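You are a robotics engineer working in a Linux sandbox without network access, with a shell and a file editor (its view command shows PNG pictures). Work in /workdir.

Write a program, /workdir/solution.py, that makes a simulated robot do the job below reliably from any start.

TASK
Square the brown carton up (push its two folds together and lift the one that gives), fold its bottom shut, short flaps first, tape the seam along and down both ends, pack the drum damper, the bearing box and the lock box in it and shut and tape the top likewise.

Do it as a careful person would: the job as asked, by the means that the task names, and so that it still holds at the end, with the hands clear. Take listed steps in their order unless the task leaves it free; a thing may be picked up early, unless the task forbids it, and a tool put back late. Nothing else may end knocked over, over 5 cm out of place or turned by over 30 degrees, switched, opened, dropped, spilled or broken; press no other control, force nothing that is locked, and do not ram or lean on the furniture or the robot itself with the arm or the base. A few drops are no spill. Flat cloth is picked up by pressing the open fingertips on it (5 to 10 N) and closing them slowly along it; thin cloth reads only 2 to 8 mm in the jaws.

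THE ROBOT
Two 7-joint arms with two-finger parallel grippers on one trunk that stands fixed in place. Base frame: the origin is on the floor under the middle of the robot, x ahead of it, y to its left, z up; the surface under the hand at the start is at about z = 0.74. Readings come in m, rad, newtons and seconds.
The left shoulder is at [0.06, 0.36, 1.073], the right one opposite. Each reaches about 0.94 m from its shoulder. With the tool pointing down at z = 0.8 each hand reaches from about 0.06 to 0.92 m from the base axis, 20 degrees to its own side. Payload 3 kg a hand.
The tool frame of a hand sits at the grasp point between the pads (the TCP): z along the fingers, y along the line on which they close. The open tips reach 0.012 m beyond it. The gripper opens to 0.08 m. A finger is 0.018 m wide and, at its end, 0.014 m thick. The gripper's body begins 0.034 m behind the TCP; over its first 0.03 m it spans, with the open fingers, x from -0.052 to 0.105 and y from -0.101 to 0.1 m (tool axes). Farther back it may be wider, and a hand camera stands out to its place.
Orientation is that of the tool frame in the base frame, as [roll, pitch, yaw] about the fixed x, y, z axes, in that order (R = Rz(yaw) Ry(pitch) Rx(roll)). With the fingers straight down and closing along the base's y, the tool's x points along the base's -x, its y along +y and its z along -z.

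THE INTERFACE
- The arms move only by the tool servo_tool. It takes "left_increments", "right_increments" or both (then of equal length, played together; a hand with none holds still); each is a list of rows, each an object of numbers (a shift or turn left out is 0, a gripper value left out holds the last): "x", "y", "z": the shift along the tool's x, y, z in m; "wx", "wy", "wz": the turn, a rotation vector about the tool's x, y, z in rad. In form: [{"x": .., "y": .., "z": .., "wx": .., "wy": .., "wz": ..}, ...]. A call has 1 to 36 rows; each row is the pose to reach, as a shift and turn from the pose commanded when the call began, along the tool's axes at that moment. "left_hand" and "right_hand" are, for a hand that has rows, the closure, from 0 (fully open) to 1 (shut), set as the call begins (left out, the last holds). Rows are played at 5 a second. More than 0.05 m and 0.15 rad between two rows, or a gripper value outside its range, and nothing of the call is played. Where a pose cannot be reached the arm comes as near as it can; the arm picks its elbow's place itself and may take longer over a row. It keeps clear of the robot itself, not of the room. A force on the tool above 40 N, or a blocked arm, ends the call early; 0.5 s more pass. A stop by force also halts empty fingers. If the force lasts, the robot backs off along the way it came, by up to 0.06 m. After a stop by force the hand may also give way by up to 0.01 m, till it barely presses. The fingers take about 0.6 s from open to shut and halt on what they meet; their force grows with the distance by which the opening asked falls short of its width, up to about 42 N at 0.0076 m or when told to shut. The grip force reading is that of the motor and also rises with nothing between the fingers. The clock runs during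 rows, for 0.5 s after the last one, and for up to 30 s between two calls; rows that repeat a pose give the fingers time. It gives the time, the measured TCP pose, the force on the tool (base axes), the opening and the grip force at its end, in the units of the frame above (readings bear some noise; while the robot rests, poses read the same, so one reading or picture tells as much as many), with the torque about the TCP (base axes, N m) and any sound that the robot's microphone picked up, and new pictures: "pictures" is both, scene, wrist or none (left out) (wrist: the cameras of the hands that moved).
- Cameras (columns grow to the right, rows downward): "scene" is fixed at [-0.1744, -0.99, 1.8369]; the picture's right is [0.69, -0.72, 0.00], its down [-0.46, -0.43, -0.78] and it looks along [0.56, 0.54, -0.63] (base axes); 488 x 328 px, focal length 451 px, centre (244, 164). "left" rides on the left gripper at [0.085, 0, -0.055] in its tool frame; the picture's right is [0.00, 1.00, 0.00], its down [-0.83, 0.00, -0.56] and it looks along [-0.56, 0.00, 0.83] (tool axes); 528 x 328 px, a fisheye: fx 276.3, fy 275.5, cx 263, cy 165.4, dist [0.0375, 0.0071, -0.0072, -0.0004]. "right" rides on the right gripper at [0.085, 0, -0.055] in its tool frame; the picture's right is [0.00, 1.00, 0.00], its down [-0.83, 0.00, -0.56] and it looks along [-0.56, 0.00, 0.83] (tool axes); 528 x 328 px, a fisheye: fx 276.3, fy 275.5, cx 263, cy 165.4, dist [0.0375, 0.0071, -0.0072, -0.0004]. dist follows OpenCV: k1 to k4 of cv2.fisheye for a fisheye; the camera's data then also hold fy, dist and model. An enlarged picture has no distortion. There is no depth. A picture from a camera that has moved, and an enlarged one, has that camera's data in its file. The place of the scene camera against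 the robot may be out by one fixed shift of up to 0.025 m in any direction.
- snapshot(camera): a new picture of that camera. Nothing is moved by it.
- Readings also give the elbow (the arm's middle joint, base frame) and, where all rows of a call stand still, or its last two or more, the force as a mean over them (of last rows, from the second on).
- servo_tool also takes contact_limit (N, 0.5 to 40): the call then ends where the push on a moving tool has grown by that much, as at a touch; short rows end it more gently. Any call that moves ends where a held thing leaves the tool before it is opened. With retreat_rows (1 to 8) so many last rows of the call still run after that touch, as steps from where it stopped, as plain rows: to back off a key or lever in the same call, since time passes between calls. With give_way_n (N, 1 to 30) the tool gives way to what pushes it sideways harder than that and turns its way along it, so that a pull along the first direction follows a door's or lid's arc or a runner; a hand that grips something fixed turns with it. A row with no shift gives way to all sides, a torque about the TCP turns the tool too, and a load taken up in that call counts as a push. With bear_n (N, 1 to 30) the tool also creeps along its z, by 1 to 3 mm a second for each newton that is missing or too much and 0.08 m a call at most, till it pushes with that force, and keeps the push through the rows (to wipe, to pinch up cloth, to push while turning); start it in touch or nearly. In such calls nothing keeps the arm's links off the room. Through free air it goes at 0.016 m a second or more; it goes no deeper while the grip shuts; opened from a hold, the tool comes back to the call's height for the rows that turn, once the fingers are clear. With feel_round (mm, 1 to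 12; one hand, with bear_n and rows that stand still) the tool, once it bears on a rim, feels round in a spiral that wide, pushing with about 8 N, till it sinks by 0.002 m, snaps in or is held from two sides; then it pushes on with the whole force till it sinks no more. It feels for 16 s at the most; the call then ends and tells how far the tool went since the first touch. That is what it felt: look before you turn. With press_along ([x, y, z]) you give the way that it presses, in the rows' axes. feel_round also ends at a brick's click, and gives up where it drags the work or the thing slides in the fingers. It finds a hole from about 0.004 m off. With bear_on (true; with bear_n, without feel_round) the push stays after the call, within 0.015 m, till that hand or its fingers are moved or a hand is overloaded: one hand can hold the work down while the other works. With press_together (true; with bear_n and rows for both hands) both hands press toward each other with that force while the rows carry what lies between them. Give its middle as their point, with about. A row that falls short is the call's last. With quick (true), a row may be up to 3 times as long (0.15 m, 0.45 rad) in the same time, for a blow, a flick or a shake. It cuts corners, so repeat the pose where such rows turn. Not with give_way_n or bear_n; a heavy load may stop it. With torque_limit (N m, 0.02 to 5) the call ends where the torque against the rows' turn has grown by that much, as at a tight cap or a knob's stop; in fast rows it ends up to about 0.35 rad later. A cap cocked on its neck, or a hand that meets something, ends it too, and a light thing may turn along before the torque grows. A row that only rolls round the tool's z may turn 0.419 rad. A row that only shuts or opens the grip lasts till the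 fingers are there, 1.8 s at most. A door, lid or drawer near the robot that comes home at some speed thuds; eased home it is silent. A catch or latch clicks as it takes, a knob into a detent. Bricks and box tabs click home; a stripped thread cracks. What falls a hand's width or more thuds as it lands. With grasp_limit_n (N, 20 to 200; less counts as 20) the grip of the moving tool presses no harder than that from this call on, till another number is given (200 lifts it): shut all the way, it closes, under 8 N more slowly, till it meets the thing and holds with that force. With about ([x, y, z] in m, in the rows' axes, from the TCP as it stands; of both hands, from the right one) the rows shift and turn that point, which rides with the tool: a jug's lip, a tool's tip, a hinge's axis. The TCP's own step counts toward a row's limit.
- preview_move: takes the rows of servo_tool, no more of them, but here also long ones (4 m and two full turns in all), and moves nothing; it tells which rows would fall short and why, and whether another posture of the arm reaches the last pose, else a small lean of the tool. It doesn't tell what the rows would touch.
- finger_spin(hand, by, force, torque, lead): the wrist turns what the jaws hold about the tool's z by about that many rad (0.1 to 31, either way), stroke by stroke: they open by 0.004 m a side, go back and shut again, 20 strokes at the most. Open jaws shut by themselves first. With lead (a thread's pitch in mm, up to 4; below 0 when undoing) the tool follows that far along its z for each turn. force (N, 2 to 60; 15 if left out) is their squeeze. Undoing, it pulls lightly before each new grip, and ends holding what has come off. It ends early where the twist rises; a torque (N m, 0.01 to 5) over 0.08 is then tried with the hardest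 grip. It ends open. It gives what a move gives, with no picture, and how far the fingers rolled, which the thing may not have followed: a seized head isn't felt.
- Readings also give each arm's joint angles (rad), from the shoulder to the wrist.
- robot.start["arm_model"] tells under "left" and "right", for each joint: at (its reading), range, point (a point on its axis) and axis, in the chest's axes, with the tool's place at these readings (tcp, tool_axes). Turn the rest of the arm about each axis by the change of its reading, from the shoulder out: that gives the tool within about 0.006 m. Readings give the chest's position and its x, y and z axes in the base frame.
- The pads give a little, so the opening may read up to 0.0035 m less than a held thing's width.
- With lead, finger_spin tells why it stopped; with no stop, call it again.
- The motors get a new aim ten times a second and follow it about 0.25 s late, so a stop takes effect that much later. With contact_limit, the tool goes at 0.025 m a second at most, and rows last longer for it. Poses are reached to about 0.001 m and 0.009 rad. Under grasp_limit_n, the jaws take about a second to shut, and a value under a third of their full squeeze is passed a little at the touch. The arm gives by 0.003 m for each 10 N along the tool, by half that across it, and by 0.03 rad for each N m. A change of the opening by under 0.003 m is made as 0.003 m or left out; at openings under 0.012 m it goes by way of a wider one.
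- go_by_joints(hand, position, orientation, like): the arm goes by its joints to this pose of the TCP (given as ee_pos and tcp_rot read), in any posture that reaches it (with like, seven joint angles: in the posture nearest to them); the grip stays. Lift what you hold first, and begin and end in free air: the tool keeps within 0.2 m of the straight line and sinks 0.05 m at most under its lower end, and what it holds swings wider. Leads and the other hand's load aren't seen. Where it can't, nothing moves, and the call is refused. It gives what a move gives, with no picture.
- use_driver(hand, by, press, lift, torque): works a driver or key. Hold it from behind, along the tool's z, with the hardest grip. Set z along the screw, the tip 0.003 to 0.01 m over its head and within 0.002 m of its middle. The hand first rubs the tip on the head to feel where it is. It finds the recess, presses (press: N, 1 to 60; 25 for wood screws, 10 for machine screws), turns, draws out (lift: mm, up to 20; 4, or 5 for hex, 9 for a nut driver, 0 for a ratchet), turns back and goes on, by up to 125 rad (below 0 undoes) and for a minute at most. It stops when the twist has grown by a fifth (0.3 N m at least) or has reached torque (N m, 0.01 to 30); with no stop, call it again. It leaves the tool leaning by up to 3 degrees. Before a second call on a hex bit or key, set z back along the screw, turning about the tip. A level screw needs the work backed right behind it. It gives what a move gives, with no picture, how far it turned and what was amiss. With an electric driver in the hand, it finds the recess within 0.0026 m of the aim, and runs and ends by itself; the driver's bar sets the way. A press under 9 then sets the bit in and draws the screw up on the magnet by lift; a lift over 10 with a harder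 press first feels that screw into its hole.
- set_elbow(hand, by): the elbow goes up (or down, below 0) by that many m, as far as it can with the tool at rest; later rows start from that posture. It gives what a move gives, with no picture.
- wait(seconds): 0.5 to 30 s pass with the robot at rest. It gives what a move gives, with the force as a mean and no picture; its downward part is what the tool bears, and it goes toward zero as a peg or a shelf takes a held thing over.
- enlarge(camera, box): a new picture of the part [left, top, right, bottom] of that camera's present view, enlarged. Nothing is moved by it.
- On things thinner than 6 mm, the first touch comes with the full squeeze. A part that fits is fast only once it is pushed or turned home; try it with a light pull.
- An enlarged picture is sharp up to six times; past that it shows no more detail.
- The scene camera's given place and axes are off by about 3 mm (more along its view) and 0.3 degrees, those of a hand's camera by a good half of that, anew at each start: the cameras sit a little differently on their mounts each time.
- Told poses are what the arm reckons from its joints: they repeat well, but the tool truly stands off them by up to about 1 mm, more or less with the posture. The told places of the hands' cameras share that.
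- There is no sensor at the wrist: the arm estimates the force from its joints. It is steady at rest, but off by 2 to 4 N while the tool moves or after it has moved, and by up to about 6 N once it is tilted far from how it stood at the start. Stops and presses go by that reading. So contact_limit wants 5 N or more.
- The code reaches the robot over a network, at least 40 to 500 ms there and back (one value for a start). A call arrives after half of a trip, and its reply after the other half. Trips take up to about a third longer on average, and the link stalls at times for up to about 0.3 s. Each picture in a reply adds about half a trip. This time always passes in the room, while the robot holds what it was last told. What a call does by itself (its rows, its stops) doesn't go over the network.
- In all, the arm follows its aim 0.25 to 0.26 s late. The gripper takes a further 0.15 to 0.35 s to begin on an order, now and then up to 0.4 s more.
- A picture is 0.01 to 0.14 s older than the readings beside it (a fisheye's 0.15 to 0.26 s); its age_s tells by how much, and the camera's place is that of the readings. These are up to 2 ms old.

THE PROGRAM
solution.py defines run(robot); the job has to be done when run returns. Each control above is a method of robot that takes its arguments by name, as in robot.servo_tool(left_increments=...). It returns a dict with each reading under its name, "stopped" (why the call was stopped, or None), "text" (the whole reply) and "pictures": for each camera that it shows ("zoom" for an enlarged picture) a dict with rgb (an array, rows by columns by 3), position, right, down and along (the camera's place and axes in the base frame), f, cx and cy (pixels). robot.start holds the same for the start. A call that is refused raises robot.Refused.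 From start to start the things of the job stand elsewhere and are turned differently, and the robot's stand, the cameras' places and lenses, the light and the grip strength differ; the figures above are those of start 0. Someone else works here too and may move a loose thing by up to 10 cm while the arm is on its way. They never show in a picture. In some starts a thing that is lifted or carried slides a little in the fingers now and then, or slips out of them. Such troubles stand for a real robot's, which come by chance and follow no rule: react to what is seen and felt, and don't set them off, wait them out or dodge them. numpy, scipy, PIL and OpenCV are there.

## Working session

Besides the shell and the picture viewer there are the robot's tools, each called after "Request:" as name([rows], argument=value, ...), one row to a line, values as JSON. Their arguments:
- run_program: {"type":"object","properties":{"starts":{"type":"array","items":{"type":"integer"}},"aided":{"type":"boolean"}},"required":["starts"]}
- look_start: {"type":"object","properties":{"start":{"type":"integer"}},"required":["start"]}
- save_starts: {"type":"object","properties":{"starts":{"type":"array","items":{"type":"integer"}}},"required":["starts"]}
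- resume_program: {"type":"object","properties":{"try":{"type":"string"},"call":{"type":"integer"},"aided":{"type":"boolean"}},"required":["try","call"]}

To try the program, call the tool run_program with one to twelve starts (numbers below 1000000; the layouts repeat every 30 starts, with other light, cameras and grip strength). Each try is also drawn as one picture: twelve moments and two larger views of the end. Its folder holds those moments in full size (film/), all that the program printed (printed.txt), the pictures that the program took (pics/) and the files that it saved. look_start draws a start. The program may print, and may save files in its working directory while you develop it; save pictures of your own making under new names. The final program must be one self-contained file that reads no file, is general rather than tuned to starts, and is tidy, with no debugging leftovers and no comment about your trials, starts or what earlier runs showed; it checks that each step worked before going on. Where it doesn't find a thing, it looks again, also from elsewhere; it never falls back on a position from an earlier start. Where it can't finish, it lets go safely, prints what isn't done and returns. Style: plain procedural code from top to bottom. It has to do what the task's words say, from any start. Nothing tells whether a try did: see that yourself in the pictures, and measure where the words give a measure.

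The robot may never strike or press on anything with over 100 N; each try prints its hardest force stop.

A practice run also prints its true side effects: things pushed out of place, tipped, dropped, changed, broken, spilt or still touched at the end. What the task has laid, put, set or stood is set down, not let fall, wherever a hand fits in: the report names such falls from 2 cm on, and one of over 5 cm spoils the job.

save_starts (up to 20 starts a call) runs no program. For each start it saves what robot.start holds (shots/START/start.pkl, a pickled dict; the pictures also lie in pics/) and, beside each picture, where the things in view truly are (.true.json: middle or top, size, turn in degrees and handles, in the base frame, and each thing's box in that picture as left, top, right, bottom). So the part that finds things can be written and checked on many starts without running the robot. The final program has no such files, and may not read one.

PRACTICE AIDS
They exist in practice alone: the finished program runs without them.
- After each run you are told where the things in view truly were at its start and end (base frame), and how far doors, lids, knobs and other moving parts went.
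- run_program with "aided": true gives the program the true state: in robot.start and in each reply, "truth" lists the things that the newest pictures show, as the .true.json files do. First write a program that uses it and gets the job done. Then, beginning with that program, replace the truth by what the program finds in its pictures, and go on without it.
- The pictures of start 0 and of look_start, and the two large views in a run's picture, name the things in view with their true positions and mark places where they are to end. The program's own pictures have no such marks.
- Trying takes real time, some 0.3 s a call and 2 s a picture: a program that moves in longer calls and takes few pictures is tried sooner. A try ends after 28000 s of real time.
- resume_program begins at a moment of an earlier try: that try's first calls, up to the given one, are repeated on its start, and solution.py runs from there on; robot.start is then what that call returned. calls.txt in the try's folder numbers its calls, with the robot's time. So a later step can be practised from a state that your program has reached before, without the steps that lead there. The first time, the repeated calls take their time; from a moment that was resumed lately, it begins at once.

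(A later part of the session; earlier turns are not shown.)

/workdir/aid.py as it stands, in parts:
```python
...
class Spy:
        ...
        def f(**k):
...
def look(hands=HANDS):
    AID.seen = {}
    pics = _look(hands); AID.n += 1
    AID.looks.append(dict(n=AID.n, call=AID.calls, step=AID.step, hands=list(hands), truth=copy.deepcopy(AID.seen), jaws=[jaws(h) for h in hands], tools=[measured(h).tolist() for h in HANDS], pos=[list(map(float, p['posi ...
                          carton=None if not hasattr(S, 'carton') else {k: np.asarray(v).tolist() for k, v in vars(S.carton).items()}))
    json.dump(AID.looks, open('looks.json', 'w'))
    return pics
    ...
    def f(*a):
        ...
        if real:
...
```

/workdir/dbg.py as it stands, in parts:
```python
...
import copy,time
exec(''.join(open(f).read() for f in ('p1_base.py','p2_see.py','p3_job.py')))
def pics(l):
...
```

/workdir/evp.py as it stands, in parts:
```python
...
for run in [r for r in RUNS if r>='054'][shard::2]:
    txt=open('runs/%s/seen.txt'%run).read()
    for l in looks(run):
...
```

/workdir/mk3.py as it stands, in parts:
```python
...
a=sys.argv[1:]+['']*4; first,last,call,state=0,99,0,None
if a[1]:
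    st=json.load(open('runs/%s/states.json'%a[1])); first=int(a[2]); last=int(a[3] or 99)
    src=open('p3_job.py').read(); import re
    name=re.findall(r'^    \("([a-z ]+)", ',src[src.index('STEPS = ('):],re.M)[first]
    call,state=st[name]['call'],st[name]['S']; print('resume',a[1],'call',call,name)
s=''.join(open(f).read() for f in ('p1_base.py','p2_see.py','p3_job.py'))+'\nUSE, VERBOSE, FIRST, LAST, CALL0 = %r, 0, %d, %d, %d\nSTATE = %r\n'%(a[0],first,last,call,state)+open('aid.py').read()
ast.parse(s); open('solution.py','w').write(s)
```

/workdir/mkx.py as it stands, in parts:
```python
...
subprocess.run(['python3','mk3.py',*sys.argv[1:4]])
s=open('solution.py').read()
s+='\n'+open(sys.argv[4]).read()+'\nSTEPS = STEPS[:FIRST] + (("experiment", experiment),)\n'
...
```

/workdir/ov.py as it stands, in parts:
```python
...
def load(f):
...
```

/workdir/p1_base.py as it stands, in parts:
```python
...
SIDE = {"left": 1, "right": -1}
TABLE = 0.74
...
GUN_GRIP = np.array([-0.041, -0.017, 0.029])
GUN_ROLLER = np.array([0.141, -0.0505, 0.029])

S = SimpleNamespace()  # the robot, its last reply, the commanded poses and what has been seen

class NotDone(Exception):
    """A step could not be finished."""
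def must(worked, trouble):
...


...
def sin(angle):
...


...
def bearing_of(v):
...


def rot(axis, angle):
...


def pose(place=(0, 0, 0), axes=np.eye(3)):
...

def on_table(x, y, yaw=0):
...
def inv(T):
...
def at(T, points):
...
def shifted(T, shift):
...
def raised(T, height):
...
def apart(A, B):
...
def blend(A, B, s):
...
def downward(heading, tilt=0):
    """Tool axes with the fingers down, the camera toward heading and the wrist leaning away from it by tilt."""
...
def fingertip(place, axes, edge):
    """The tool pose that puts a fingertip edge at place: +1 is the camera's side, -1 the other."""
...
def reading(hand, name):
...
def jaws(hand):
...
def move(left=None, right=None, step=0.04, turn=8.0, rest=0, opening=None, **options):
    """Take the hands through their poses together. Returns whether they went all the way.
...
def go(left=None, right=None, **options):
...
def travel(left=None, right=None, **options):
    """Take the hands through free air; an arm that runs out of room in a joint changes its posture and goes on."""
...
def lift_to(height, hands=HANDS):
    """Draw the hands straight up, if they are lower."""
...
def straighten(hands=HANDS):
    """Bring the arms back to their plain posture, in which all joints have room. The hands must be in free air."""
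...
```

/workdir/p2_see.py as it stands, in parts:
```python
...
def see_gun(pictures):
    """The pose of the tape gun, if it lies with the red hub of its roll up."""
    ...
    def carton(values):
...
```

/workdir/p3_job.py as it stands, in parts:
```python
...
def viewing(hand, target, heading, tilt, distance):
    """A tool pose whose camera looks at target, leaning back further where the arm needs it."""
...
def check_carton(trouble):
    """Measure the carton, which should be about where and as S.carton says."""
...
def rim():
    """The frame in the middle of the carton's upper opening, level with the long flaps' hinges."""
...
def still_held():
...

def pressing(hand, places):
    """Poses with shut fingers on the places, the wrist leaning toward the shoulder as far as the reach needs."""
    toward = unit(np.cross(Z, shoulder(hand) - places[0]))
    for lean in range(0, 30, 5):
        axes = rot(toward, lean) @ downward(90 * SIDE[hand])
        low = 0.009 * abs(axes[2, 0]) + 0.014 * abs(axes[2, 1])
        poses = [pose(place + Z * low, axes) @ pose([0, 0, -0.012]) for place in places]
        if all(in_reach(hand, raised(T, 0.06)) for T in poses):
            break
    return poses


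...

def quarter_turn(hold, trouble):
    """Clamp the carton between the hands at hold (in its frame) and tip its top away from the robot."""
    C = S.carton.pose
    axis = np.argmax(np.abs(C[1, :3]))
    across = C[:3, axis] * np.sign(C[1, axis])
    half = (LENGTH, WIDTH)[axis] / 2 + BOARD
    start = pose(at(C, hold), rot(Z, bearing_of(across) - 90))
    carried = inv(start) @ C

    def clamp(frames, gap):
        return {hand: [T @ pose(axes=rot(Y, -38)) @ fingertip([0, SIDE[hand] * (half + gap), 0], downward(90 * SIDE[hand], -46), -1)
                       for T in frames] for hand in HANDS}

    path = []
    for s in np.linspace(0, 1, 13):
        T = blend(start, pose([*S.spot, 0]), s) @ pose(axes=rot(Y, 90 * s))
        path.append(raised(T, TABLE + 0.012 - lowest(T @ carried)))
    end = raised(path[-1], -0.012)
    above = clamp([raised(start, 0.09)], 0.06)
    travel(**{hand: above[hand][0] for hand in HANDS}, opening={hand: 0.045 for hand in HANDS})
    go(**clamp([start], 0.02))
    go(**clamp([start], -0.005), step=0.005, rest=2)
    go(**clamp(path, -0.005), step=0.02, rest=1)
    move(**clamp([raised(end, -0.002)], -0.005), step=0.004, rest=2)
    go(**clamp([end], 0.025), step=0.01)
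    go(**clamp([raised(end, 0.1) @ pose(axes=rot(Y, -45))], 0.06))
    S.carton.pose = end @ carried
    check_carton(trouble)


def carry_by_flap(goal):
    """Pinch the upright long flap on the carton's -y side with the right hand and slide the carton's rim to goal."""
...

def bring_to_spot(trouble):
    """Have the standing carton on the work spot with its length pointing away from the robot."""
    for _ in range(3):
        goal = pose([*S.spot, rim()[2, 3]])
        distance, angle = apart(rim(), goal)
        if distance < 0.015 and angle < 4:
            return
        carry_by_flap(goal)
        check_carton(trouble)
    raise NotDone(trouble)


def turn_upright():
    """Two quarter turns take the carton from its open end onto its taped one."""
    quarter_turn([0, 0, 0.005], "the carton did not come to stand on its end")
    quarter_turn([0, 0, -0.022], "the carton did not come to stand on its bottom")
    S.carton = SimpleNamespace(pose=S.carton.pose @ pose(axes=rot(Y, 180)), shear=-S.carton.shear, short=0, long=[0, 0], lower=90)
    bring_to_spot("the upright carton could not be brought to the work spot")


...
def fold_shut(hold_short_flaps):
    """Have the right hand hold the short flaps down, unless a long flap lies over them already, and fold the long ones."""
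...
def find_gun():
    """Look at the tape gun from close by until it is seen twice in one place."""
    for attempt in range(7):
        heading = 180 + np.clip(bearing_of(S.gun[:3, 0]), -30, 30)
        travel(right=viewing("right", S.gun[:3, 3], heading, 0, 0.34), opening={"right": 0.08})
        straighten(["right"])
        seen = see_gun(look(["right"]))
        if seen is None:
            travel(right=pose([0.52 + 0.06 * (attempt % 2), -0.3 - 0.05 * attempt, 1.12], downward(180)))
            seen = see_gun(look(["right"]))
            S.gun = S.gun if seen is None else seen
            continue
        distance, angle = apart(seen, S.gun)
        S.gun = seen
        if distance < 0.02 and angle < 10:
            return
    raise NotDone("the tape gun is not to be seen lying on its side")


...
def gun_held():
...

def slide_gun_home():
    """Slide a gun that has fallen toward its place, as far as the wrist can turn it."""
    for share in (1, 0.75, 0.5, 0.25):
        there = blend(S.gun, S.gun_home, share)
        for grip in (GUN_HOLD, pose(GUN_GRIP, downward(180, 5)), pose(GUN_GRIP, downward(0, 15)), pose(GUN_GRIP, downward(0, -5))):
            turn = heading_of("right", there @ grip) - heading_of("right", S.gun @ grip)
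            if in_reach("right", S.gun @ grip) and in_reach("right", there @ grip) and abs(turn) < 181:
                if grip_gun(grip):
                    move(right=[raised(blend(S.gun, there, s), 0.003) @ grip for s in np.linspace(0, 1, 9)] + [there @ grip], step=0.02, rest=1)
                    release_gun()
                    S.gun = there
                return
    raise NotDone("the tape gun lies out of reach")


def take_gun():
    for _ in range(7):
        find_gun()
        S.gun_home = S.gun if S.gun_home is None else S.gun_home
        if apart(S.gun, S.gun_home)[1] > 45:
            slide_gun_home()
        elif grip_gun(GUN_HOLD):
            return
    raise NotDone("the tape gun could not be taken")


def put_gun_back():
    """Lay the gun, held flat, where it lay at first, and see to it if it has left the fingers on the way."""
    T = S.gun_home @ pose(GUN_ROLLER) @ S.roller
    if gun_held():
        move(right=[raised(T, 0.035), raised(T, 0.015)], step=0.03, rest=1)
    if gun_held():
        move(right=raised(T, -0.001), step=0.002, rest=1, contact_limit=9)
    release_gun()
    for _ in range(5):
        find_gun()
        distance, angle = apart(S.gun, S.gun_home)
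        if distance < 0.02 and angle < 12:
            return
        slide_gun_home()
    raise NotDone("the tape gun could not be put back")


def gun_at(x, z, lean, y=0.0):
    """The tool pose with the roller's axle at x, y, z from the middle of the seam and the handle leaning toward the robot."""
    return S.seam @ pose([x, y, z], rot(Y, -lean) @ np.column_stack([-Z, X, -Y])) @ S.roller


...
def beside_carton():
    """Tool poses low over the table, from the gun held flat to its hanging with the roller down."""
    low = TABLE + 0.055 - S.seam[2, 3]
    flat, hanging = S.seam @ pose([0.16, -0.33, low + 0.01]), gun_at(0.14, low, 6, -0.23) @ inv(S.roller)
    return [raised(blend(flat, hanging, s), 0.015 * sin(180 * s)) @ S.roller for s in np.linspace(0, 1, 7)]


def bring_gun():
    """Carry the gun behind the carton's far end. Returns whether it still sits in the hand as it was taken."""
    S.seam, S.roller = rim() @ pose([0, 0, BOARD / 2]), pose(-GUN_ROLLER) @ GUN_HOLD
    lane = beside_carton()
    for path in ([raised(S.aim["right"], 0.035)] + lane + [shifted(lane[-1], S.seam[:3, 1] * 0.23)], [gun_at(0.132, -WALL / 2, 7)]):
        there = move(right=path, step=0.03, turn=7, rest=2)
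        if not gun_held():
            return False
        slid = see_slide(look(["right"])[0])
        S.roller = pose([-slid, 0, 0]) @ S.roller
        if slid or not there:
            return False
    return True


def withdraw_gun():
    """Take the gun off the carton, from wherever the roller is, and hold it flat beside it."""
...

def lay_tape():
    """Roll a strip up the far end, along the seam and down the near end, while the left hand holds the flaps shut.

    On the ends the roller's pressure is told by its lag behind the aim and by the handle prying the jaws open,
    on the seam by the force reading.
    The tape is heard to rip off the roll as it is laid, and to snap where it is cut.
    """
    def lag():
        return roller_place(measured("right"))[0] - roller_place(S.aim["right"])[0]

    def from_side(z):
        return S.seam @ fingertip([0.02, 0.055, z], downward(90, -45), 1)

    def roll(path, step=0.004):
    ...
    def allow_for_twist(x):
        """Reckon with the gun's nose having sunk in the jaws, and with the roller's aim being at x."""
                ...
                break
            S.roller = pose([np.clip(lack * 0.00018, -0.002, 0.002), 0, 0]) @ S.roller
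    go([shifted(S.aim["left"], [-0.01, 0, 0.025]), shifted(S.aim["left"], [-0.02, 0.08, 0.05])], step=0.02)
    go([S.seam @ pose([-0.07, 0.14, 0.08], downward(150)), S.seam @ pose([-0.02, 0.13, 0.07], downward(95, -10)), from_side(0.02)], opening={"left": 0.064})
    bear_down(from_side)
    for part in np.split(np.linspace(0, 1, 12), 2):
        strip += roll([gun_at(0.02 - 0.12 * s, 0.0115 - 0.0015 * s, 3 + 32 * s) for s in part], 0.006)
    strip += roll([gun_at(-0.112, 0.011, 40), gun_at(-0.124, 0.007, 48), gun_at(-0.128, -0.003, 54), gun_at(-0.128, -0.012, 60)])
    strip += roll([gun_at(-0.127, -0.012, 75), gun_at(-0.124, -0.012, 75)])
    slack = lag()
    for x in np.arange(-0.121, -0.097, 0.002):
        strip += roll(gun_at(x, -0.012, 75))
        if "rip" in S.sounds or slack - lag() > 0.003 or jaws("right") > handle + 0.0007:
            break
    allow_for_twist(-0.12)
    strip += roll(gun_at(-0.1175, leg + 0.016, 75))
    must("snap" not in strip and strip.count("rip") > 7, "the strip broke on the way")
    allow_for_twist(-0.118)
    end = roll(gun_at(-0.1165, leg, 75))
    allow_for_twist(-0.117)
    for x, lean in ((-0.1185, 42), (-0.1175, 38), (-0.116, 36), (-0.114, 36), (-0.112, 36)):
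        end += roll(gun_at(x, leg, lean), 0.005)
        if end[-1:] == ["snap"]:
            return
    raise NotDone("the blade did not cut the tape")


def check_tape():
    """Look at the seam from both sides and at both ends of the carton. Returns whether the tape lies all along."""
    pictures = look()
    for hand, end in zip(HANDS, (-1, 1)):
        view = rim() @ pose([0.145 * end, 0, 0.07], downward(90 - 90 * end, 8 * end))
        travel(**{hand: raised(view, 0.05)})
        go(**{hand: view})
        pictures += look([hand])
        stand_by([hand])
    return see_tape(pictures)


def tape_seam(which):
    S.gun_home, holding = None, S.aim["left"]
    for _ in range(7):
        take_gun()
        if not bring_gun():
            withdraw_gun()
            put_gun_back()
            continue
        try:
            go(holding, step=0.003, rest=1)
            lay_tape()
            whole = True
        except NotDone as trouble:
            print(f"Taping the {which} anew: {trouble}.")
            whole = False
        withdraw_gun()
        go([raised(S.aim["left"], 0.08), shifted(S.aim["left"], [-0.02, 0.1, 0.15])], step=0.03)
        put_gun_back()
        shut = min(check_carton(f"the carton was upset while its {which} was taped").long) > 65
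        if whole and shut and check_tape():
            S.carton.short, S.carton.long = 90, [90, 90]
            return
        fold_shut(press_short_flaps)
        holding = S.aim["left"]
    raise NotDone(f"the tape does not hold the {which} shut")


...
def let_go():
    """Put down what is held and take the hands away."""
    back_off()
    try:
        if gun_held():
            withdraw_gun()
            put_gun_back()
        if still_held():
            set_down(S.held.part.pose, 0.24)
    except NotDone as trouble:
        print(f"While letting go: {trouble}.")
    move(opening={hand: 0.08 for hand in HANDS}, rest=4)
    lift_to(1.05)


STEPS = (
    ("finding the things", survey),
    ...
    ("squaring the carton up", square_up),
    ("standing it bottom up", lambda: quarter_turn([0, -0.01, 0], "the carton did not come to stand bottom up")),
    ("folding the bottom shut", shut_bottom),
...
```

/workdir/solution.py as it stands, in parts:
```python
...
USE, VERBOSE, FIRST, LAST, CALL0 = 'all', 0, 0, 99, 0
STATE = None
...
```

View /tmp/a.png

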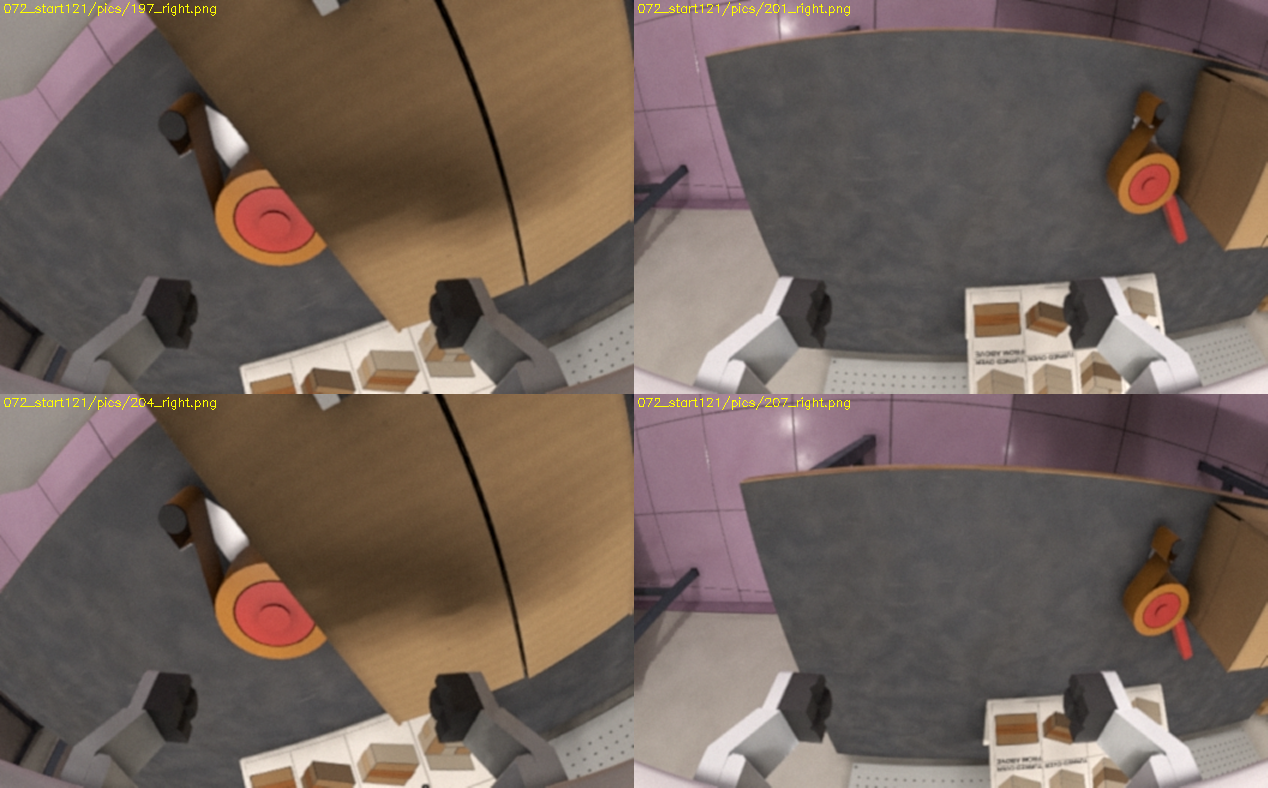

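```bash
cd /workdir; python3 - <<'E'
import glob,re,numpy as np
n=0
for d in sorted(glob.glob('runs/0[67]*')):
    try: L=open(d+'/seen.txt').read().split('\n')
    except: continue
    P=[]
    for l in L:
        m=re.match(r'\s+gun #(\d+) (?:true|None \| \()\s*\[([-\d.]+), ([-\d.]+)\],? (-?\d+)',l)
        if m: P.append(tuple(map(float,m.groups())))
    if len(P)<2: continue
    n+=1
    P=np.array(P); dd=np.hypot(*(P[1:,1:3]-P[0,1:3]).T)
    if dd.max()>0.025: print(d[5:],[(int(p[0]),round(x,3),int(p[3]-P[0,3])) for p,x in zip(P[1:],dd)][:9])
print(n)
E
```

```text
062_start74 [(103, np.float64(0.002), 0), (156, np.float64(0.002), 1), (282, np.float64(0.004), 2), (332, np.float64(0.052), 2), (335, np.float64(0.052), 2), (344, np.float64(0.003), 2)]
063_start64 [(103, np.float64(0.004), -1), (113, np.float64(0.025), -8), (116, np.float64(0.025), -8), (125, np.float64(0.004), -1), (128, np.float64(0.004), -1), (170, np.float64(0.002), 0), (191, np.float64(0.002), 0), (244, np.float64(0.001), 0), (370, np.float64(0.002), 0)]
063_start67 [(123, np.float64(0.001), 0), (176, np.float64(0.001), 1), (304, np.float64(0.004), 1), (314, np.float64(0.058), 5), (317, np.float64(0.058), 5), (326, np.float64(0.004), 2), (329, np.float64(0.003), 2), (369, np.float64(0.005), 1), (389, np.float64(0.007), 2)]
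071_start94 [(100, np.float64(0.002), 0), (110, np.float64(0.079), -17), (113, np.float64(0.081), -16), (122, np.float64(0.001), 0), (125, np.float64(0.001), 0), (176, np.float64(0.002), 0), (303, np.float64(0.001), 0), (354, np.float64(0.002), -1)]
072_start107 [(102, np.float64(0.001), 0), (155, np.float64(0.047), 0), (158, np.float64(0.047), 0), (167, np.float64(0.001), 0), (329, np.float64(0.001), 0), (345, np.float64(0.003), 0), (348, np.float64(0.003), 0), (364, np.float64(0.002), 0), (367, np.float64(0.002), 0)]
072_start121 [(126, np.float64(0.003), 0), (136, np.float64(0.303), -134), (142, np.float64(0.303), -133), (148, np.float64(0.303), -133), (154, np.float64(0.303), -134), (160, np.float64(0.302), -134), (166, np.float64(0.302), -133), (172, np.float64(0.302), -133)]
48
```

```bash
cd /workdir; python3 - <<'E'
import re
def sub(f, a, b, n=1):
    s=open(f).read(); assert s.count(a)==n, (f, a[:50], s.count(a)); open(f,'w').write(s.replace(a,b))
P='p3_job.py'
sub('p1_base.py','''GUN_ROLLER = np.array([0.141, -0.0505, 0.029])
''','''GUN_ROLLER = np.array([0.141, -0.0505, 0.029])
GUN_HUB = np.array([0.038, 0.008, 0.058])
''')
sub(P,'''def pressing(hand, places):
    """Poses with shut fingers on the places, the wrist leaning toward the shoulder as far as the reach needs."""''','''def pressing(hand, places, outward=0):
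    """Poses with shut fingers on the places, the wrist leaning outward, and toward the shoulder as far as the reach needs."""''')
sub(P,'''axes = rot(toward, lean) @ downward(90 * SIDE[hand])''','''axes = rot(toward, lean) @ downward(90 * SIDE[hand], -outward)''')
sub(P,'''def quarter_turn(hold, trouble):
    """Clamp the carton between the hands at hold (in its frame) and tip its top away from the robot."""''','''def carry_carton(hold, tip, trouble):
    """Clamp the carton between the hands at hold (in its frame) and set it on the work spot, its top tipped away by that angle."""''')
sub(P,'''pose(axes=rot(Y, -38)) @ fingertip(''','''pose(axes=rot(Y, -0.422 * tip)) @ fingertip(''')
sub(P,'''pose(axes=rot(Y, 90 * s))
        path''','''pose(axes=rot(Y, tip * s))
        path''')
sub(P,'''pose(axes=rot(Y, -45))], 0.06))''','''pose(axes=rot(Y, -tip / 2))], 0.06))''')
sub(P,'''quarter_turn([0, 0, 0.005], "''','''carry_carton([0, 0, 0.005], 90, "''')
sub(P,'''quarter_turn([0, 0, -0.022], "''','''carry_carton([0, 0, -0.022], 90, "''')
sub(P,'''quarter_turn([0, -0.01, 0], "''','''carry_carton([0, -0.01, 0], 90, "''')
sub(P,'''def bring_to_spot(trouble):
    """Have the standing carton on the work spot with its length pointing away from the robot."""
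    for _ in range(3):
        goal = pose([*S.spot, rim()[2, 3]])
        distance, angle = apart(rim(), goal)
        if distance < 0.015 and angle < 4:
            return
        carry_by_flap(goal)
        check_carton(trouble)
    raise NotDone(trouble)
''','''def on_spot(distance, angle):
    """Whether the standing carton is that near to the work spot, with its length pointing away from the robot."""
    return np.all(np.less(apart(rim(), pose([*S.spot, rim()[2, 3]])), (distance, angle)))


def bring_to_spot(trouble):
    for _ in range(3):
        if on_spot(0.015, 4):
            return
        carry_by_flap(pose([*S.spot, rim()[2, 3]]))
        check_carton(trouble)
    raise NotDone(trouble)
''')
sub(P,'''    """Look at the tape gun from close by until it is seen twice in one place."""
    for attempt in range(7):
        heading = 180 + np.clip(bearing_of(S.gun[:3, 0]), -30, 30)
        travel(right=viewing("right", S.gun[:3, 3], heading, 0, 0.34), opening={"right": 0.08})
        straighten(["right"])
        seen = see_gun(look(["right"]))
        if seen is None:
            travel(right=pose([0.52 + 0.06 * (attempt % 2), -0.3 - 0.05 * attempt, 1.12], downward(180)))
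            seen = see_gun(look(["right"]))
            S.gun = S.gun if seen is None else seen
            continue
        distance, angle = apart(seen, S.gun)
        S.gun = seen
        if distance < 0.02 and angle < 10:
            return
    raise NotDone("the tape gun is not to be seen lying on its side")
''','''    """Look for the tape gun until it is seen twice in one place: from close by, else from other places higher up."""
    for attempt in range(6):
        close = viewing("right", S.gun[:3, 3], 180 + np.clip(bearing_of(S.gun[:3, 0]), -30, 30), 0, 0.34)
        for view in (close, pose([0.52 + 0.06 * (attempt % 2), -0.33 - 0.05 * attempt, 1.12], downward(180))):
            travel(right=view, opening={"right": 0.08})
            straighten(["right"])
            seen = see_gun(look(["right"]))
            if seen is not None:
                (distance, angle), S.gun = apart(seen, S.gun), seen
                if distance < 0.02 and angle < 10:
                    return
                break
    raise NotDone("the tape gun is not to be seen lying on its side")
''')
sub(P,'''def slide_gun_home():
    """Slide a gun that has fallen toward its place, as far as the wrist can turn it."""
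    for share''','''def drag_gun():
    """Press the fingertips on the hub of a gun that lies too near the carton to be gripped, and drag it away."""
    there = pose([S.gun_home[0, 3], S.spot[1] - 0.36, TABLE], S.gun[:3, :3])
    start, end = pressing("right", [at(S.gun, GUN_HUB), at(there, GUN_HUB)], 15)
    travel(right=raised(start, 0.17), opening={"right": 0})
    if move(right=raised(start, 0.01), step=0.02, rest=1, contact_limit=12) and move(right=raised(start, -0.004), step=0.004, rest=2):
        move(right=raised(end, -0.004), step=0.012, rest=1)
        S.gun = there
    lift_to(TABLE + 0.2, ["right"])


def slide_gun_home():
    """Slide a gun that has fallen toward its place, as far as the wrist can turn it."""
    if S.gun[1, 3] > S.spot[1] - 0.28:
        drag_gun()
        return
    for share''')
sub(P,'''        if apart(S.gun, S.gun_home)[1] > 45:
            slide_gun_home()''','''        distance, angle = apart(S.gun, S.gun_home)
        if distance > 0.12 or angle > 45:
            slide_gun_home()''')
sub(P,'''    if gun_held():
        move(right=[raised(T, 0.035), raised(T, 0.015)], step=0.03, rest=1)
    if gun_held():
        move(right=raised(T, -0.001), step=0.002, rest=1, contact_limit=9)
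''','''    there = gun_held() and move(right=[raised(T, 0.035), raised(T, 0.015)], step=0.03, rest=1)
    if gun_held():
        must(there or apart(S.aim["right"], T)[0] < 0.02, "the tape gun could not be carried back")
        move(right=raised(T, -0.001), step=0.002, rest=1, contact_limit=9)
''')
sub(P,'''def gun_at(x, z, lean, y=0.0):
    """The tool pose with the roller's axle at x, y, z from the middle of the seam and the handle leaning toward the robot."""
    return S.seam @ pose([x, y, z], rot(Y, -lean) @ np.column_stack([-Z, X, -Y])) @ S.roller
''','''def hanging(lean):
    """The gun's axes with its roller down and its handle leaning toward the robot."""
    return rot(Y, -lean) @ np.column_stack([-Z, X, -Y])


def gun_at(x, z, lean, y=0.0):
    """The tool pose with the roller's axle at x, y, z from the middle of the seam."""
    return S.seam @ pose([x, y, z], hanging(lean)) @ S.roller
''')
sub(P,'''    low = TABLE + 0.055 - S.seam[2, 3]
    flat, hanging = S.seam @ pose([0.16, -0.33, low + 0.01]), gun_at(0.14, low, 6, -0.23) @ inv(S.roller)
    return [raised(blend(flat, hanging, s), 0.015 * sin(180 * s)) @ S.roller for s in np.linspace(0, 1, 7)]
''','''    middle, flat, upright = on_table(*rim()[:2, 3]), pose([0.16, -0.33, 0.065]), pose([0.14, -0.23, 0.055], hanging(6))
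    return [middle @ raised(blend(flat, upright, s), 0.015 * sin(180 * s)) @ S.roller for s in np.linspace(0, 1, 7)]
''')
sub(P,'''shifted(lane[-1], S.seam[:3, 1] * 0.23)''','''shifted(lane[-1], Y * 0.23)''')
sub(P,'''    strip += roll([gun_at(-0.127, -0.012, 75), gun_at(-0.124, -0.012, 75)])
    slack = lag()
    for x in np.arange(-0.121, -0.097, 0.002):
        strip += roll(gun_at(x, -0.012, 75))
        if "rip" in S.sounds or slack - lag() > 0.003 or jaws("right") > handle + 0.0007:
            break
    allow_for_twist(-0.12)
    strip += roll(gun_at(-0.1175, leg + 0.016, 75))
    must("snap" not in strip and strip.count("rip") > 7, "the strip broke on the way")
    allow_for_twist(-0.118)
    end = roll(gun_at(-0.1165, leg, 75))
    allow_for_twist(-0.117)
    for x, lean in ((-0.1185, 42), (-0.1175, 38), (-0.116, 36), (-0.114, 36), (-0.112, 36)):
        end += roll(gun_at(x, leg, lean), 0.005)
''','''    slack, free = lag(), reading("right", "contact_force")[0]
    for x in (-0.127, *np.arange(-0.124, -0.097, 0.002)):
        strip += roll(gun_at(x, -0.012, NEAR))
        if "rip" in S.sounds or slack - lag() > 0.0035 or jaws("right") > handle + 0.0007 or free - reading("right", "contact_force")[0] > 8.5:
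            break
    allow_for_twist(-0.12)
    strip += roll(gun_at(-0.1175, leg + 0.016, NEAR))
    must("snap" not in strip and strip.count("rip") > 7, "the strip broke on the way")
    allow_for_twist(-0.118)
    end = roll(gun_at(-0.1165, leg, NEAR))
    allow_for_twist(-0.117)
    for x, back, lean in ((-0.1185, 0, 42), (-0.1175, 0, 38), (-0.116, 0, 36), (-0.116, 0.004, 36), (-0.115, 0.009, 36), (-0.114, 0.015, 36)):
        end += roll(gun_at(x, leg + back, lean), 0.005)
''')
sub(P,'''def lay_tape():''','''NEAR = 84


def lay_tape():''')
sub(P,'''        view = rim() @ pose([0.145 * end, 0, 0.07], downward(90 - 90 * end, 8 * end))
''','''        view = pose(at(rim(), [0.145 * end, 0, 0.07]), downward(90 - 90 * end, 11 * end + 3))
''')
sub(P,'''def tape_seam(which):
    S.gun_home, holding = None, S.aim["left"]
    for _ in range(7):
        take_gun()
        if not bring_gun():
            withdraw_gun()
            put_gun_back()
            continue
        try:
            go(holding, step=0.003, rest=1)
            lay_tape()
            whole = True
        except NotDone as trouble:
            print(f"Taping the {which} anew: {trouble}.")
            whole = False
        withdraw_gun()
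        go([raised(S.aim["left"], 0.08), shifted(S.aim["left"], [-0.02, 0.1, 0.15])], step=0.03)
        put_gun_back()
        shut = min(check_carton(f"the carton was upset while its {which} was taped").long) > 65
        if whole and shut and check_tape():
            S.carton.short, S.carton.long = 90, [90, 90]
            return
        fold_shut(press_short_flaps)
        holding = S.aim["left"]
    raise NotDone(f"the tape does not hold the {which} shut")
''','''def fetch_gun():
    for _ in range(5):
        take_gun()
        if bring_gun():
            return
        withdraw_gun()
        put_gun_back()
    raise NotDone("the tape gun could not be brought to the carton")


def leave_flaps():
    go([raised(S.aim["left"], 0.08), shifted(S.aim["left"], [-0.02, 0.1, 0.15])], step=0.03)


def tape_seam(which):
    """Tape the flaps that the left hand holds shut. A carton that has been pushed off the work spot is first set back on it."""
    S.gun_home, upset = None, f"the carton was upset while its {which} was taped"
    for _ in range(5):
        if not on_spot(0.02, 6):
            leave_flaps()
            check_carton(upset)
            carry_carton([0, 0, 0.01], 0, upset)
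            fold_shut(press_short_flaps)
        holding = S.aim["left"]
        fetch_gun()
        try:
            go(holding, step=0.003, rest=1)
            lay_tape()
            whole = True
        except NotDone as trouble:
            print(f"Taping the {which} anew: {trouble}.")
            whole = False
        withdraw_gun()
        leave_flaps()
        put_gun_back()
        if min(check_carton(upset).long) > 65 and whole and check_tape():
            S.carton.short, S.carton.long = 90, [90, 90]
            return
        fold_shut(press_short_flaps)
    raise NotDone(f"the tape does not hold the {which} shut")
''')
sub(P,'''        print(f"While letting go: {trouble}.")
    move(''','''        print(f"While letting go: {trouble}.")
    for hand in ["right"] * gun_held() + ([S.held.hand] if still_held() else []):
        move(**{hand: raised(S.aim[hand], TABLE - S.aim[hand][2, 3])}, step=0.005, contact_limit=8)
    move(''')
E
grep -n "def gun_held" -A3 p3_job.py; python3 mk3.py all 072_start121 5 6; python3 mk3.py all 072_start101 5 6;  python3 mk3.py all 072_start102 5 6; python3 mk3.py all 072_start104 5 6; python3 mk3.py all 072_start109 5 6; python3 mk3.py all 072_start107 12; python3 mk3.py all 063_start71 5 6
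```

```text
656:def gun_held():
657-    S.gun_in_hand = S.gun_in_hand and jaws("right") > GUN_HANDLE - 0.008 and reading("right", "gripper_force") > 5
658-    return S.gun_in_hand
659-
resume 072_start121 call 122 taping the bottom
resume 072_start101 call 120 taping the bottom
resume 072_start102 call 121 taping the bottom
resume 072_start104 call 100 taping the bottom
resume 072_start109 call 124 taping the bottom
resume 072_start107 call 326 taping the top
resume 063_start71 call 135 taping the bottom
```

```bash
cd /workdir; python3 - <<'E'
def sub(f, a, b, n=1):
    s=open(f).read(); assert s.count(a)==n, (f, a[:50], s.count(a)); open(f,'w').write(s.replace(a,b))
sub('p3_job.py','''    for hand in ["right"] * gun_held() + ([S.held.hand] if still_held() else []):
''','''    if gun_held() or still_held():
        hand = "right" if gun_held() else S.held.hand
''')
E
tail -12 aid.py
cat > mk4.py <<'E'
#!/usr/bin/env python3
# mk4.py RUN:STEP[:LAST] ... : dev build that can resume any of several runs (picked by the robot's time)
import sys,json,ast,re
src=open('p3_job.py').read(); names=re.findall(r'^    \("([a-z ]+)", ',src[src.index('STEPS = ('):],re.M); M=[]
for a in sys.argv[1:]:
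    r,first,last=(a.split(':')+[''])[:3]; first=int(first); last=int(last or first+1)
    st=json.load(open('runs/%s/states.json'%r))[names[first]]
    t=float(re.search(r'== %s #\d+ t(\d+)'%names[first],open('runs/%s/seen.txt'%r).read())[1])
    M.append((t,first,last,st['call'],st['S'])); print(r,'call',st['call'],'t',t,end='; ')
ts=sorted(m[0] for m in M); assert all(b-a>=1 for a,b in zip(ts,ts[1:])), 'times collide'
s=''.join(open(f).read() for f in ('p1_base.py','p2_see.py','p3_job.py'))+'\nUSE, VERBOSE, FIRST, LAST, CALL0, STATE = "all", 0, 0, 99, 0, None\n'+open('aid.py').read()+'''
MANY = %r
_run1 = run
def run(robot):
    global FIRST, LAST, CALL0, STATE
    t = robot.start.get('time')
    if t is None: t = robot.wait(seconds=0.5)['time'] - 0.8
    if t > 5: _, FIRST, LAST, CALL0, STATE = min(MANY, key=lambda m: abs(m[0] - t))
    _run1(robot)
'''%M
ast.parse(s); open('solution.py','w').write(s)
E
python3 mk4.py 072_start121:5 072_start101:5 072_start102:5 072_start104:5 072_start109:5 072_start107:12 063_start71:5
```

```text
    def f():
        AID.states[name] = dict(call=AID.calls, S=dump({k: v for k, v in vars(S).items() if k in ('spot', 'edge', 'left_edge', 'carton', 'gun', 'gun_home', 'parts', 'flat', 'table', 'white')})); json.dump(AID.states, open('states.json', 'w'))
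        AID.step = name; print('== %s #%d t%.0f' % (name, AID.calls, S.reply.get('time', 0)), file=AID.seelog, flush=True); print('==', name, file=AID.log); step()
    return f
def run(robot):
    global STEPS
    AID.log = open('moves.txt', 'w'); AID.seelog = open('seen.txt', 'w'); AID.calls = CALL0; _keep(robot.start); robot = Spy(robot)
    if 'left_ee_pos' not in robot.start: robot.start = robot.wait(seconds=0.5)
    steps = STEPS[FIRST:LAST]
    if FIRST: steps = (('resume', resume),) + steps
    STEPS = tuple((n, _named(n, f)) for n, f in steps)
    _run(robot); AID.log.close()
072_start121 call 122 t 236.0; 072_start101 call 120 t 230.0; 072_start102 call 121 t 276.0; 072_start104 call 100 t 211.0; 072_start109 call 124 t 252.0; 072_start107 call 326 t 672.0; 063_start71 call 135 t 263.0; 
```

Request:
resume_program(try="063_start71", call=135, aided=true)

```text
start 71: the program ran to its end; ended at 1186 s after 441 calls; force stops 0; side effects: none; picture: runs/073_start71/film.png
truly, at the start (base frame, m): brown carton middle [0.717, -0.159, 0.742], turned -111.0 degrees; drum damper middle [0.785, 0.017, 0.753], turned -6.0 degrees; brown carton inside top [0.675, -0.143, 0.818], turned -111.0 degrees; bearing box middle [0.704, 0.188, 0.752], turned -74.0 degrees; lock box middle [0.861, 0.111, 0.759], turned -16.0 degrees; brown carton back bottom flap middle [0.581, -0.268, 0.751], turned to 0.0 degrees (shut 90.0, open 0.0); brown carton right bottom flap middle [0.574, -0.298, 0.744], turned to -0.0 degrees (shut 90.0, open 0.0); brown carton back wall middle [0.664, -0.299, 0.751], turned to 178.0 degrees (shut 90.0, open 0.0); brown carton right wall middle [0.654, -0.328, 0.744], turned to 2.0 degrees (shut 90.0, open 0.0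); brown carton front bottom flap middle [0.634, -0.128, 0.742], turned to 0.0 degrees (shut 90.0, open 0.0); brown carton back top flap middle [0.747, -0.331, 0.751], turned to 0.0 degrees (shut 90.0, open 0.0); brown carton right top flap middle [0.733, -0.357, 0.744], turned to -0.0 degrees (shut 90.0, open 0.0); brown carton left bottom flap middle [0.648, -0.101, 0.748], turned to 0.0 degrees (shut 90.0, open 0.0); brown carton left wall middle [0.728, -0.131, 0.748], turned to 2.0 degrees (shut 90.0, open 0.0); brown carton front top flap middle [0.8, -0.19, 0.742], turned to 0.0 degrees (shut 90.0, open 0.0); brown carton left top flap middle [0.807, -0.161, 0.748], turned to 0.0 degrees (shut 90.0, open 0.0)
truly, at the end (base frame, m): brown carton middle [0.658, 0.019, 0.866], turned -178.0 degrees; drum damper middle [0.722, 0.301, 0.753], turned 0.0 degrees; brown carton inside top [0.662, -0.058, 0.911], turned -178.0 degrees; bearing box middle [0.721, 0.211, 0.752], turned -90.0 degrees; lock box middle [0.721, 0.391, 0.759], turned 0.0 degrees; brown carton right bottom flap middle [0.592, -0.061, 0.913], turned to 89.7 degrees (shut 90.0, open 0.0); brown carton back bottom flap middle [0.662, -0.097, 0.917], turned to 89.5 degrees (shut 90.0, open 0.0); brown carton front bottom flap middle [0.66, -0.019, 0.917], turned to 90.0 degrees (shut 90.0, open 0.0); brown carton right wall middle [0.554, -0.063, 0.866], turned to 89.5 degrees (shut 90.0, open 0.0); brown carton left bottom flap middle [0.73, -0.055, 0.913], turned to 89.7 degrees (shut 90.0, open 0.0); brown carton back wall middle [0.664, -0.135, 0.866], turned to 90.5 degrees (shut 90.0, open 0.0); brown carton right top flap middle [0.554, -0.062, 0.782], turned to -0.0 degrees (shut 90.0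, open 0.0); brown carton left wall middle [0.768, -0.053, 0.866], turned to 89.5 degrees (shut 90.0, open 0.0); brown carton back top flap middle [0.664, -0.134, 0.778], turned to 1.0 degrees (shut 90.0, open 0.0); brown carton front top flap middle [0.658, 0.019, 0.778], turned to 0.1 degrees (shut 90.0, open 0.0); brown carton left top flap middle [0.768, -0.053, 0.782], turned to 0.0 degrees (shut 90.0, open 0.0)
truly, parts that move: brown carton back bottom flap turns from 90 (shut) to 0 (open) degrees: 0 at the start, 0 to 90.1 on the way, 89.5 at the end; brown carton right bottom flap turns from 90 (shut) to 0 (open) degrees: -0 at the start, -0 to 90 on the way, 89.7 at the end; brown carton back wall turns from 90 (shut) to 0 (open) degrees: 178 at the start, 90.4 to 178 on the way, 90.5 at the end; brown carton right wall turns from 90 (shut) to 0 (open) degrees: 2 at the start, 2 to 89.6 on the way, 89.5 at the end; brown carton front bottom flap turns from 90 (shut) to 0 (open) degrees: 0 at the start, 0 to 90.3 on the way, 90 at the end; brown carton back top flap turns from 90 (shut) to 0 (open) degrees: 0 at the start, 0 to 2.1 on the way, 1 at the end; brown carton right top flap turns from 90 (shut) to 0 (open) degrees: -0 at the start, -0 to -0 on the way, -0 at the end; brown carton left bottom flap turns from 90 (shut) to 0 (open) degrees: 0 at the start, 0 to 90 on the way, 89.7 at the end
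Taping the bottom anew: the blade did not cut the tape.
Taping the bottom anew: the blade did not cut the tape.
Taping the bottom anew: the blade did not cut the tape.
Taping the bottom anew: the blade did not cut the tape.
Taping the bottom anew: the blade did not cut the tape.
Stopped: the tape does not hold the bottom shut. Not done: taping the bottom.
```

```bash
cd /workdir; python3 v/cut.py 073 -a | cut -c1-220; echo; grep "  ! " runs/073*/seen.txt | head -5 | cut -c1-200;  grep "roll:" runs/073*/moves.txt | sed -E 's/t[0-9]+ roll:[0-9]+ r \[[^]]*\]//' | awk '/aim \[-1[012]/' | cut -c1-150 | head -14; python3 v/cut.py 069 070 -a | cut -c1-220
```

```text
073_start71 127:-0/0/0 124:-1/0/0 122:-4/-1/0 120:-6/-2/0r| 117:-7/-2/2r| 116:-9/-3/4 118:-1/1/18 117:-3/2/17 116:-3/2/17| 116:-2/0/17| 115:-1/0/17| 114:-1/1/17
073_start71 127:2/-0/1 124:0/-1/1 122:-3/-2/1r| 117:-5/-3/1r| 116:-6/-3/2r 118:-1/-0/15 117:-1/0/15 116:-1/-0/14| 116:-0/-0/14| 115:0/1/14| 114:0/0/14
073_start71 127:-0/1/0 124:-1/0/0 122:-2/0/0 120:-4/-1/0 118:-6/-2/0r| 117:-4/-2/0r| 116:-5/-2/0r 118:0/2/11 117:-1/1/11 116:-2/1/11| 116:0/1/11| 115:-1/1/11| 114:-0/1/11
073_start71 127:-2/0/0 124:-1/-1/0 122:-4/-1/0 120:-6/-2/0r| 117:-8/-3/0r| 116:-8/-3/0r 118:-2/0/13 117:-2/1/13 116:-3/0/11| 116:-2/0/11| 115:-2/0/11| 114:-1/0/11
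073_start71 127:-2/0/0 124:-3/1/0 122:-6/-1/0 120:-8/-2/0r| 117:-8/-3/1r| 116:-6/-2/6r 118:-2/0/18 117:-2/1/18 116:-2/2/17| 116:-0/0/17| 115:-2/0/17| 114:-2/0/17

#172  F[0.8, 0.4, 3.1] w0.0220 aim [-100.0, 10.0] lag [3.2, 2.8] L12 heard: rip, rip, rip, rip
#173  F[-0.2, -0.7, -2.8] w0.0220 aim [-128.0, -12.0] lag [0.1, -0.4] L12
#174  F[-0.4, -0.2, -3.2] w0.0220 aim [-127.0, -12.0] lag [0.4, -0.9] L12
#175  F[-1.1, -0.5, -3.8] w0.0220 aim [-124.0, -12.0] lag [0.5, -1.2] L12
#176  F[-4.1, 0.0, -3.7] w0.0220 aim [-122.0, -12.0] lag [-1.0, -1.3] L12
#177  F[-6.7, -0.5, -3.2] w0.0220 aim [-120.0, -12.0] lag [-2.1, -3.5] L11 heard: rip
#178  F[-6.8, 0.1, -1.8] w0.0222 aim [-117.5, -34.5] lag [-2.2, -3.5] L11 heard: rip
#179  F[-8.8, -0.9, -3.2] w0.0224 aim [-116.5, -50.5] lag [-2.9, -3.1] L11
#180  F[-1.1, 0.0, -3.5] w0.0238 aim [-118.5, -50.5] lag [1.1, -0.2] L12
#181  F[-3.6, 0.4, -3.9] w0.0237 aim [-117.5, -50.5] lag [1.8, -0.4] L12
#182  F[-3.3, 0.5, -4.9] w0.0237 aim [-116.0, -50.5] lag [1.9, -0.3] L12
#183  F[-1.9, -0.2, -4.8] w0.0237 aim [-116.0, -46.5] lag [0.2, -1.4] L12
#184  F[-1.2, -1.4, -4.5] w0.0237 aim [-115.0, -41.5] lag [0.3, -0.7] L12
#185  F[-1.0, -1.7, -4.9] w0.0237 aim [-114.0, -35.5] lag [0.7, -1.1] L12

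070_start71 124:-4/-1/0 121:-5/-2/2r| 117:-6/-3/4r| 116:-6/-2/9 118:-1/0/15 117:-2/0/14 116:-4/-2/14s
```

```bash
cd /workdir; python3 - <<'E'
def sub(f, a, b, n=1):
    s=open(f).read(); assert s.count(a)==n, (f, a[:50], s.count(a)); open(f,'w').write(s.replace(a,b))
sub('p3_job.py','''    for x, back, lean in ((-0.1185, 0, 42), (-0.1175, 0, 38), (-0.116, 0, 36), (-0.116, 0.004, 36), (-0.115, 0.009, 36), (-0.114, 0.015, 36)):
        end += roll(gun_at(x, leg + back, lean), 0.005)
        if end[-1:] == ["snap"]:
            return
''','''    x, z = -0.122, leg
    end += roll(gun_at(x, z, NEAR))
    for _ in range(14):
        end += roll(gun_at(x, z, 37), 0.005)
        if end[-1:] == ["snap"]:
            return
        allow_for_twist(x)
        x, z = (x - 0.004, z + 0.006) if push() > 6 else (x + 0.002, z)
''')
sub('p3_job.py',''' or free - reading("right", "contact_force")[0] > 8.5:''',''' or push() > 8.5:''')
sub('p3_job.py','''    def from_side(z):''','''    def push():
        return free - reading("right", "contact_force")[0]

    def from_side(z):''')
sub('p3_job.py','''    for _ in range(5):
        if not on_spot(0.02, 6):''','''    for _ in range(TRIES):
        if not on_spot(0.02, 6):''')
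sub('p3_job.py','''NEAR = 84
''','''NEAR = 84
TRIES = 2
''')
E
cat > v/cut.py <<'E'
import sys,re,glob
for d in sorted(sum([glob.glob('runs/%s_*'%a) for a in sys.argv[1:]],[])):
    L=[l for l in open(d+'/moves.txt') if ' roll:' in l]
    def P(l):
        F=eval(re.search(r'F(\[.*?\])',l)[1]); w=float(re.search(r' w([\d.]+)',l)[1]); a=eval(re.search(r'aim (\[.*?\])',l)[1]); g=eval(re.search(r'lag (\[.*?\])',l)[1])
        return dict(F=F,w=w,a=a,g=g,s=''.join(x[0] for x in re.findall(r'rip|snap',l)))
    R=[P(l) for l in L]
    for i,r in enumerate(R):
        if r['a'][1]==-12 and (i==0 or R[i-1]['a'][1]!=-12):
            j=i
            while j<len(R) and R[j]['a'][0]<0: j+=1
            seg=R[i:j]; f=r
            print(d[5:].replace('_start','/'),' '.join('%d:%.0f/%.0f/%d%s'%(-x['a'][0],x['F'][0]-f['F'][0],x['g'][0]-f['g'][0],round((x['w']-f['w'])*1e4),x['s']) + ('|' if k+1<len(seg) and seg[k+1]['a'][1]!=x['a'][1] else '') for k,x in enumerate(seg) if k>1))
E
python3 mk4.py 072_start121:5 072_start101:5 072_start102:5 072_start104:5 072_start109:5 072_start107:12 063_start71:5
```

```text
072_start121 call 122 t 236.0; 072_start101 call 120 t 230.0; 072_start102 call 121 t 276.0; 072_start104 call 100 t 211.0; 072_start109 call 124 t 252.0; 072_start107 call 326 t 672.0; 063_start71 call 135 t 263.0; 
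```

Request:
resume_program(try="063_start71", call=135, aided=true)

```text
start 71: the program ran to its end; ended at 422 s after 81 calls; force stops 0; side effects: none; picture: runs/074_start71/film.png
truly, at the start (base frame, m): brown carton middle [0.717, -0.159, 0.742], turned -111.0 degrees; drum damper middle [0.785, 0.017, 0.753], turned -6.0 degrees; brown carton inside top [0.675, -0.143, 0.818], turned -111.0 degrees; bearing box middle [0.704, 0.188, 0.752], turned -74.0 degrees; lock box middle [0.861, 0.111, 0.759], turned -16.0 degrees; brown carton back bottom flap middle [0.581, -0.268, 0.751], turned to 0.0 degrees (shut 90.0, open 0.0); brown carton right bottom flap middle [0.574, -0.298, 0.744], turned to -0.0 degrees (shut 90.0, open 0.0); brown carton back wall middle [0.664, -0.299, 0.751], turned to 178.0 degrees (shut 90.0, open 0.0); brown carton right wall middle [0.654, -0.328, 0.744], turned to 2.0 degrees (shut 90.0, open 0.0); brown carton front bottom flap middle [0.634, -0.128, 0.742], turned to 0.0 degrees (shut 90.0, open 0.0); brown carton back top flap middle [0.747, -0.331, 0.751], turned to 0.0 degrees (shut 90.0, open 0.0); brown carton right top flap middle [0.733, -0.357, 0.744], turned to -0.0 degrees (shut 90.0, open 0.0); brown carton left bottom flap middle [0.648, -0.101, 0.748], turned to 0.0 degrees (shut 90.0, open 0.0); brown carton left wall middle [0.728, -0.131, 0.748], turned to 2.0 degrees (shut 90.0, open 0.0); brown carton front top flap middle [0.8, -0.19, 0.742], turned to 0.0 degrees (shut 90.0, open 0.0); brown carton left top flap middle [0.807, -0.161, 0.748], turned to 0.0 degrees (shut 90.0, open 0.0)
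truly, at the end (base frame, m): brown carton middle [0.657, 0.01, 0.866], turned -180.0 degrees; drum damper middle [0.722, 0.301, 0.753], turned 0.0 degrees; brown carton inside top [0.657, -0.067, 0.911], turned -180.0 degrees; bearing box middle [0.721, 0.211, 0.752], turned -90.0 degrees; lock box middle [0.721, 0.391, 0.759], turned 0.0 degrees; brown carton back bottom flap middle [0.657, -0.106, 0.917], turned to 89.8 degrees (shut 90.0, open 0.0); brown carton front bottom flap middle [0.657, -0.028, 0.917], turned to 90.2 degrees (shut 90.0, open 0.0); brown carton back wall middle [0.657, -0.144, 0.866], turned to 90.4 degrees (shut 90.0, open 0.0); brown carton right bottom flap middle [0.588, -0.067, 0.913], turned to 89.9 degrees (shut 90.0, open 0.0); brown carton left bottom flap middle [0.726, -0.067, 0.913], turned to 89.9 degrees (shut 90.0, open 0.0); brown carton right wall middle [0.55, -0.067, 0.866], turned to 89.6 degrees (shut 90.0, open 0.0); brown carton left wall middle [0.764, -0.067, 0.866], turned to 89.6 degrees (shut 90.0, open 0.0); brown carton back top flap middle [0.657, -0.143, 0.778], turned to 1.3 degrees (shut 90.0, open 0.0); brown carton right top flap middle [0.55, -0.067, 0.782], turned to -0.0 degrees (shut 90.0, open 0.0); brown carton left top flap middle [0.764, -0.067, 0.782], turned to 0.0 degrees (shut 90.0, open 0.0)
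truly, parts that move: brown carton back bottom flap turns from 90 (shut) to 0 (open) degrees: 0 at the start, 0 to 90.3 on the way, 89.8 at the end; brown carton right bottom flap turns from 90 (shut) to 0 (open) degrees: -0 at the start, -0 to 90 on the way, 89.9 at the end; brown carton back wall turns from 90 (shut) to 0 (open) degrees: 178 at the start, 90.4 to 178 on the way, 90.4 at the end; brown carton right wall turns from 90 (shut) to 0 (open) degrees: 2 at the start, 2 to 89.6 on the way, 89.6 at the end; brown carton front bottom flap turns from 90 (shut) to 0 (open) degrees: 0 at the start, 0 to 90.3 on the way, 90.2 at the end; brown carton back top flap turns from 90 (shut) to 0 (open) degrees: 0 at the start, 0 to 1.5 on the way, 1.3 at the end; brown carton right top flap turns from 90 (shut) to 0 (open) degrees: -0 at the start, -0 to -0 on the way, -0 at the end; brown carton left bottom flap turns from 90 (shut) to 0 (open) degrees: 0 at the start, 0 to 90 on the way, 89.9 at the end
The carton is packed and taped at the bottom and the top.
```

```bash
cd /workdir; python3 v/cut.py 074; grep -h "tape #\|  ! " runs/074*/seen.txt | cut -c1-200
```

```text
074/71 124:-1/1/0 122:-6/-1/0r| 117:-8/-2/0r| 116:-9/-2/1r 122:-1/0/1 122:-3/1/11 120:-0/1/11 118:-2/0/11 116:-3/0/11 114:-3/-0/11 112:-4/-0/11s
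   tape #216 True ###############............. ###############............. 
```

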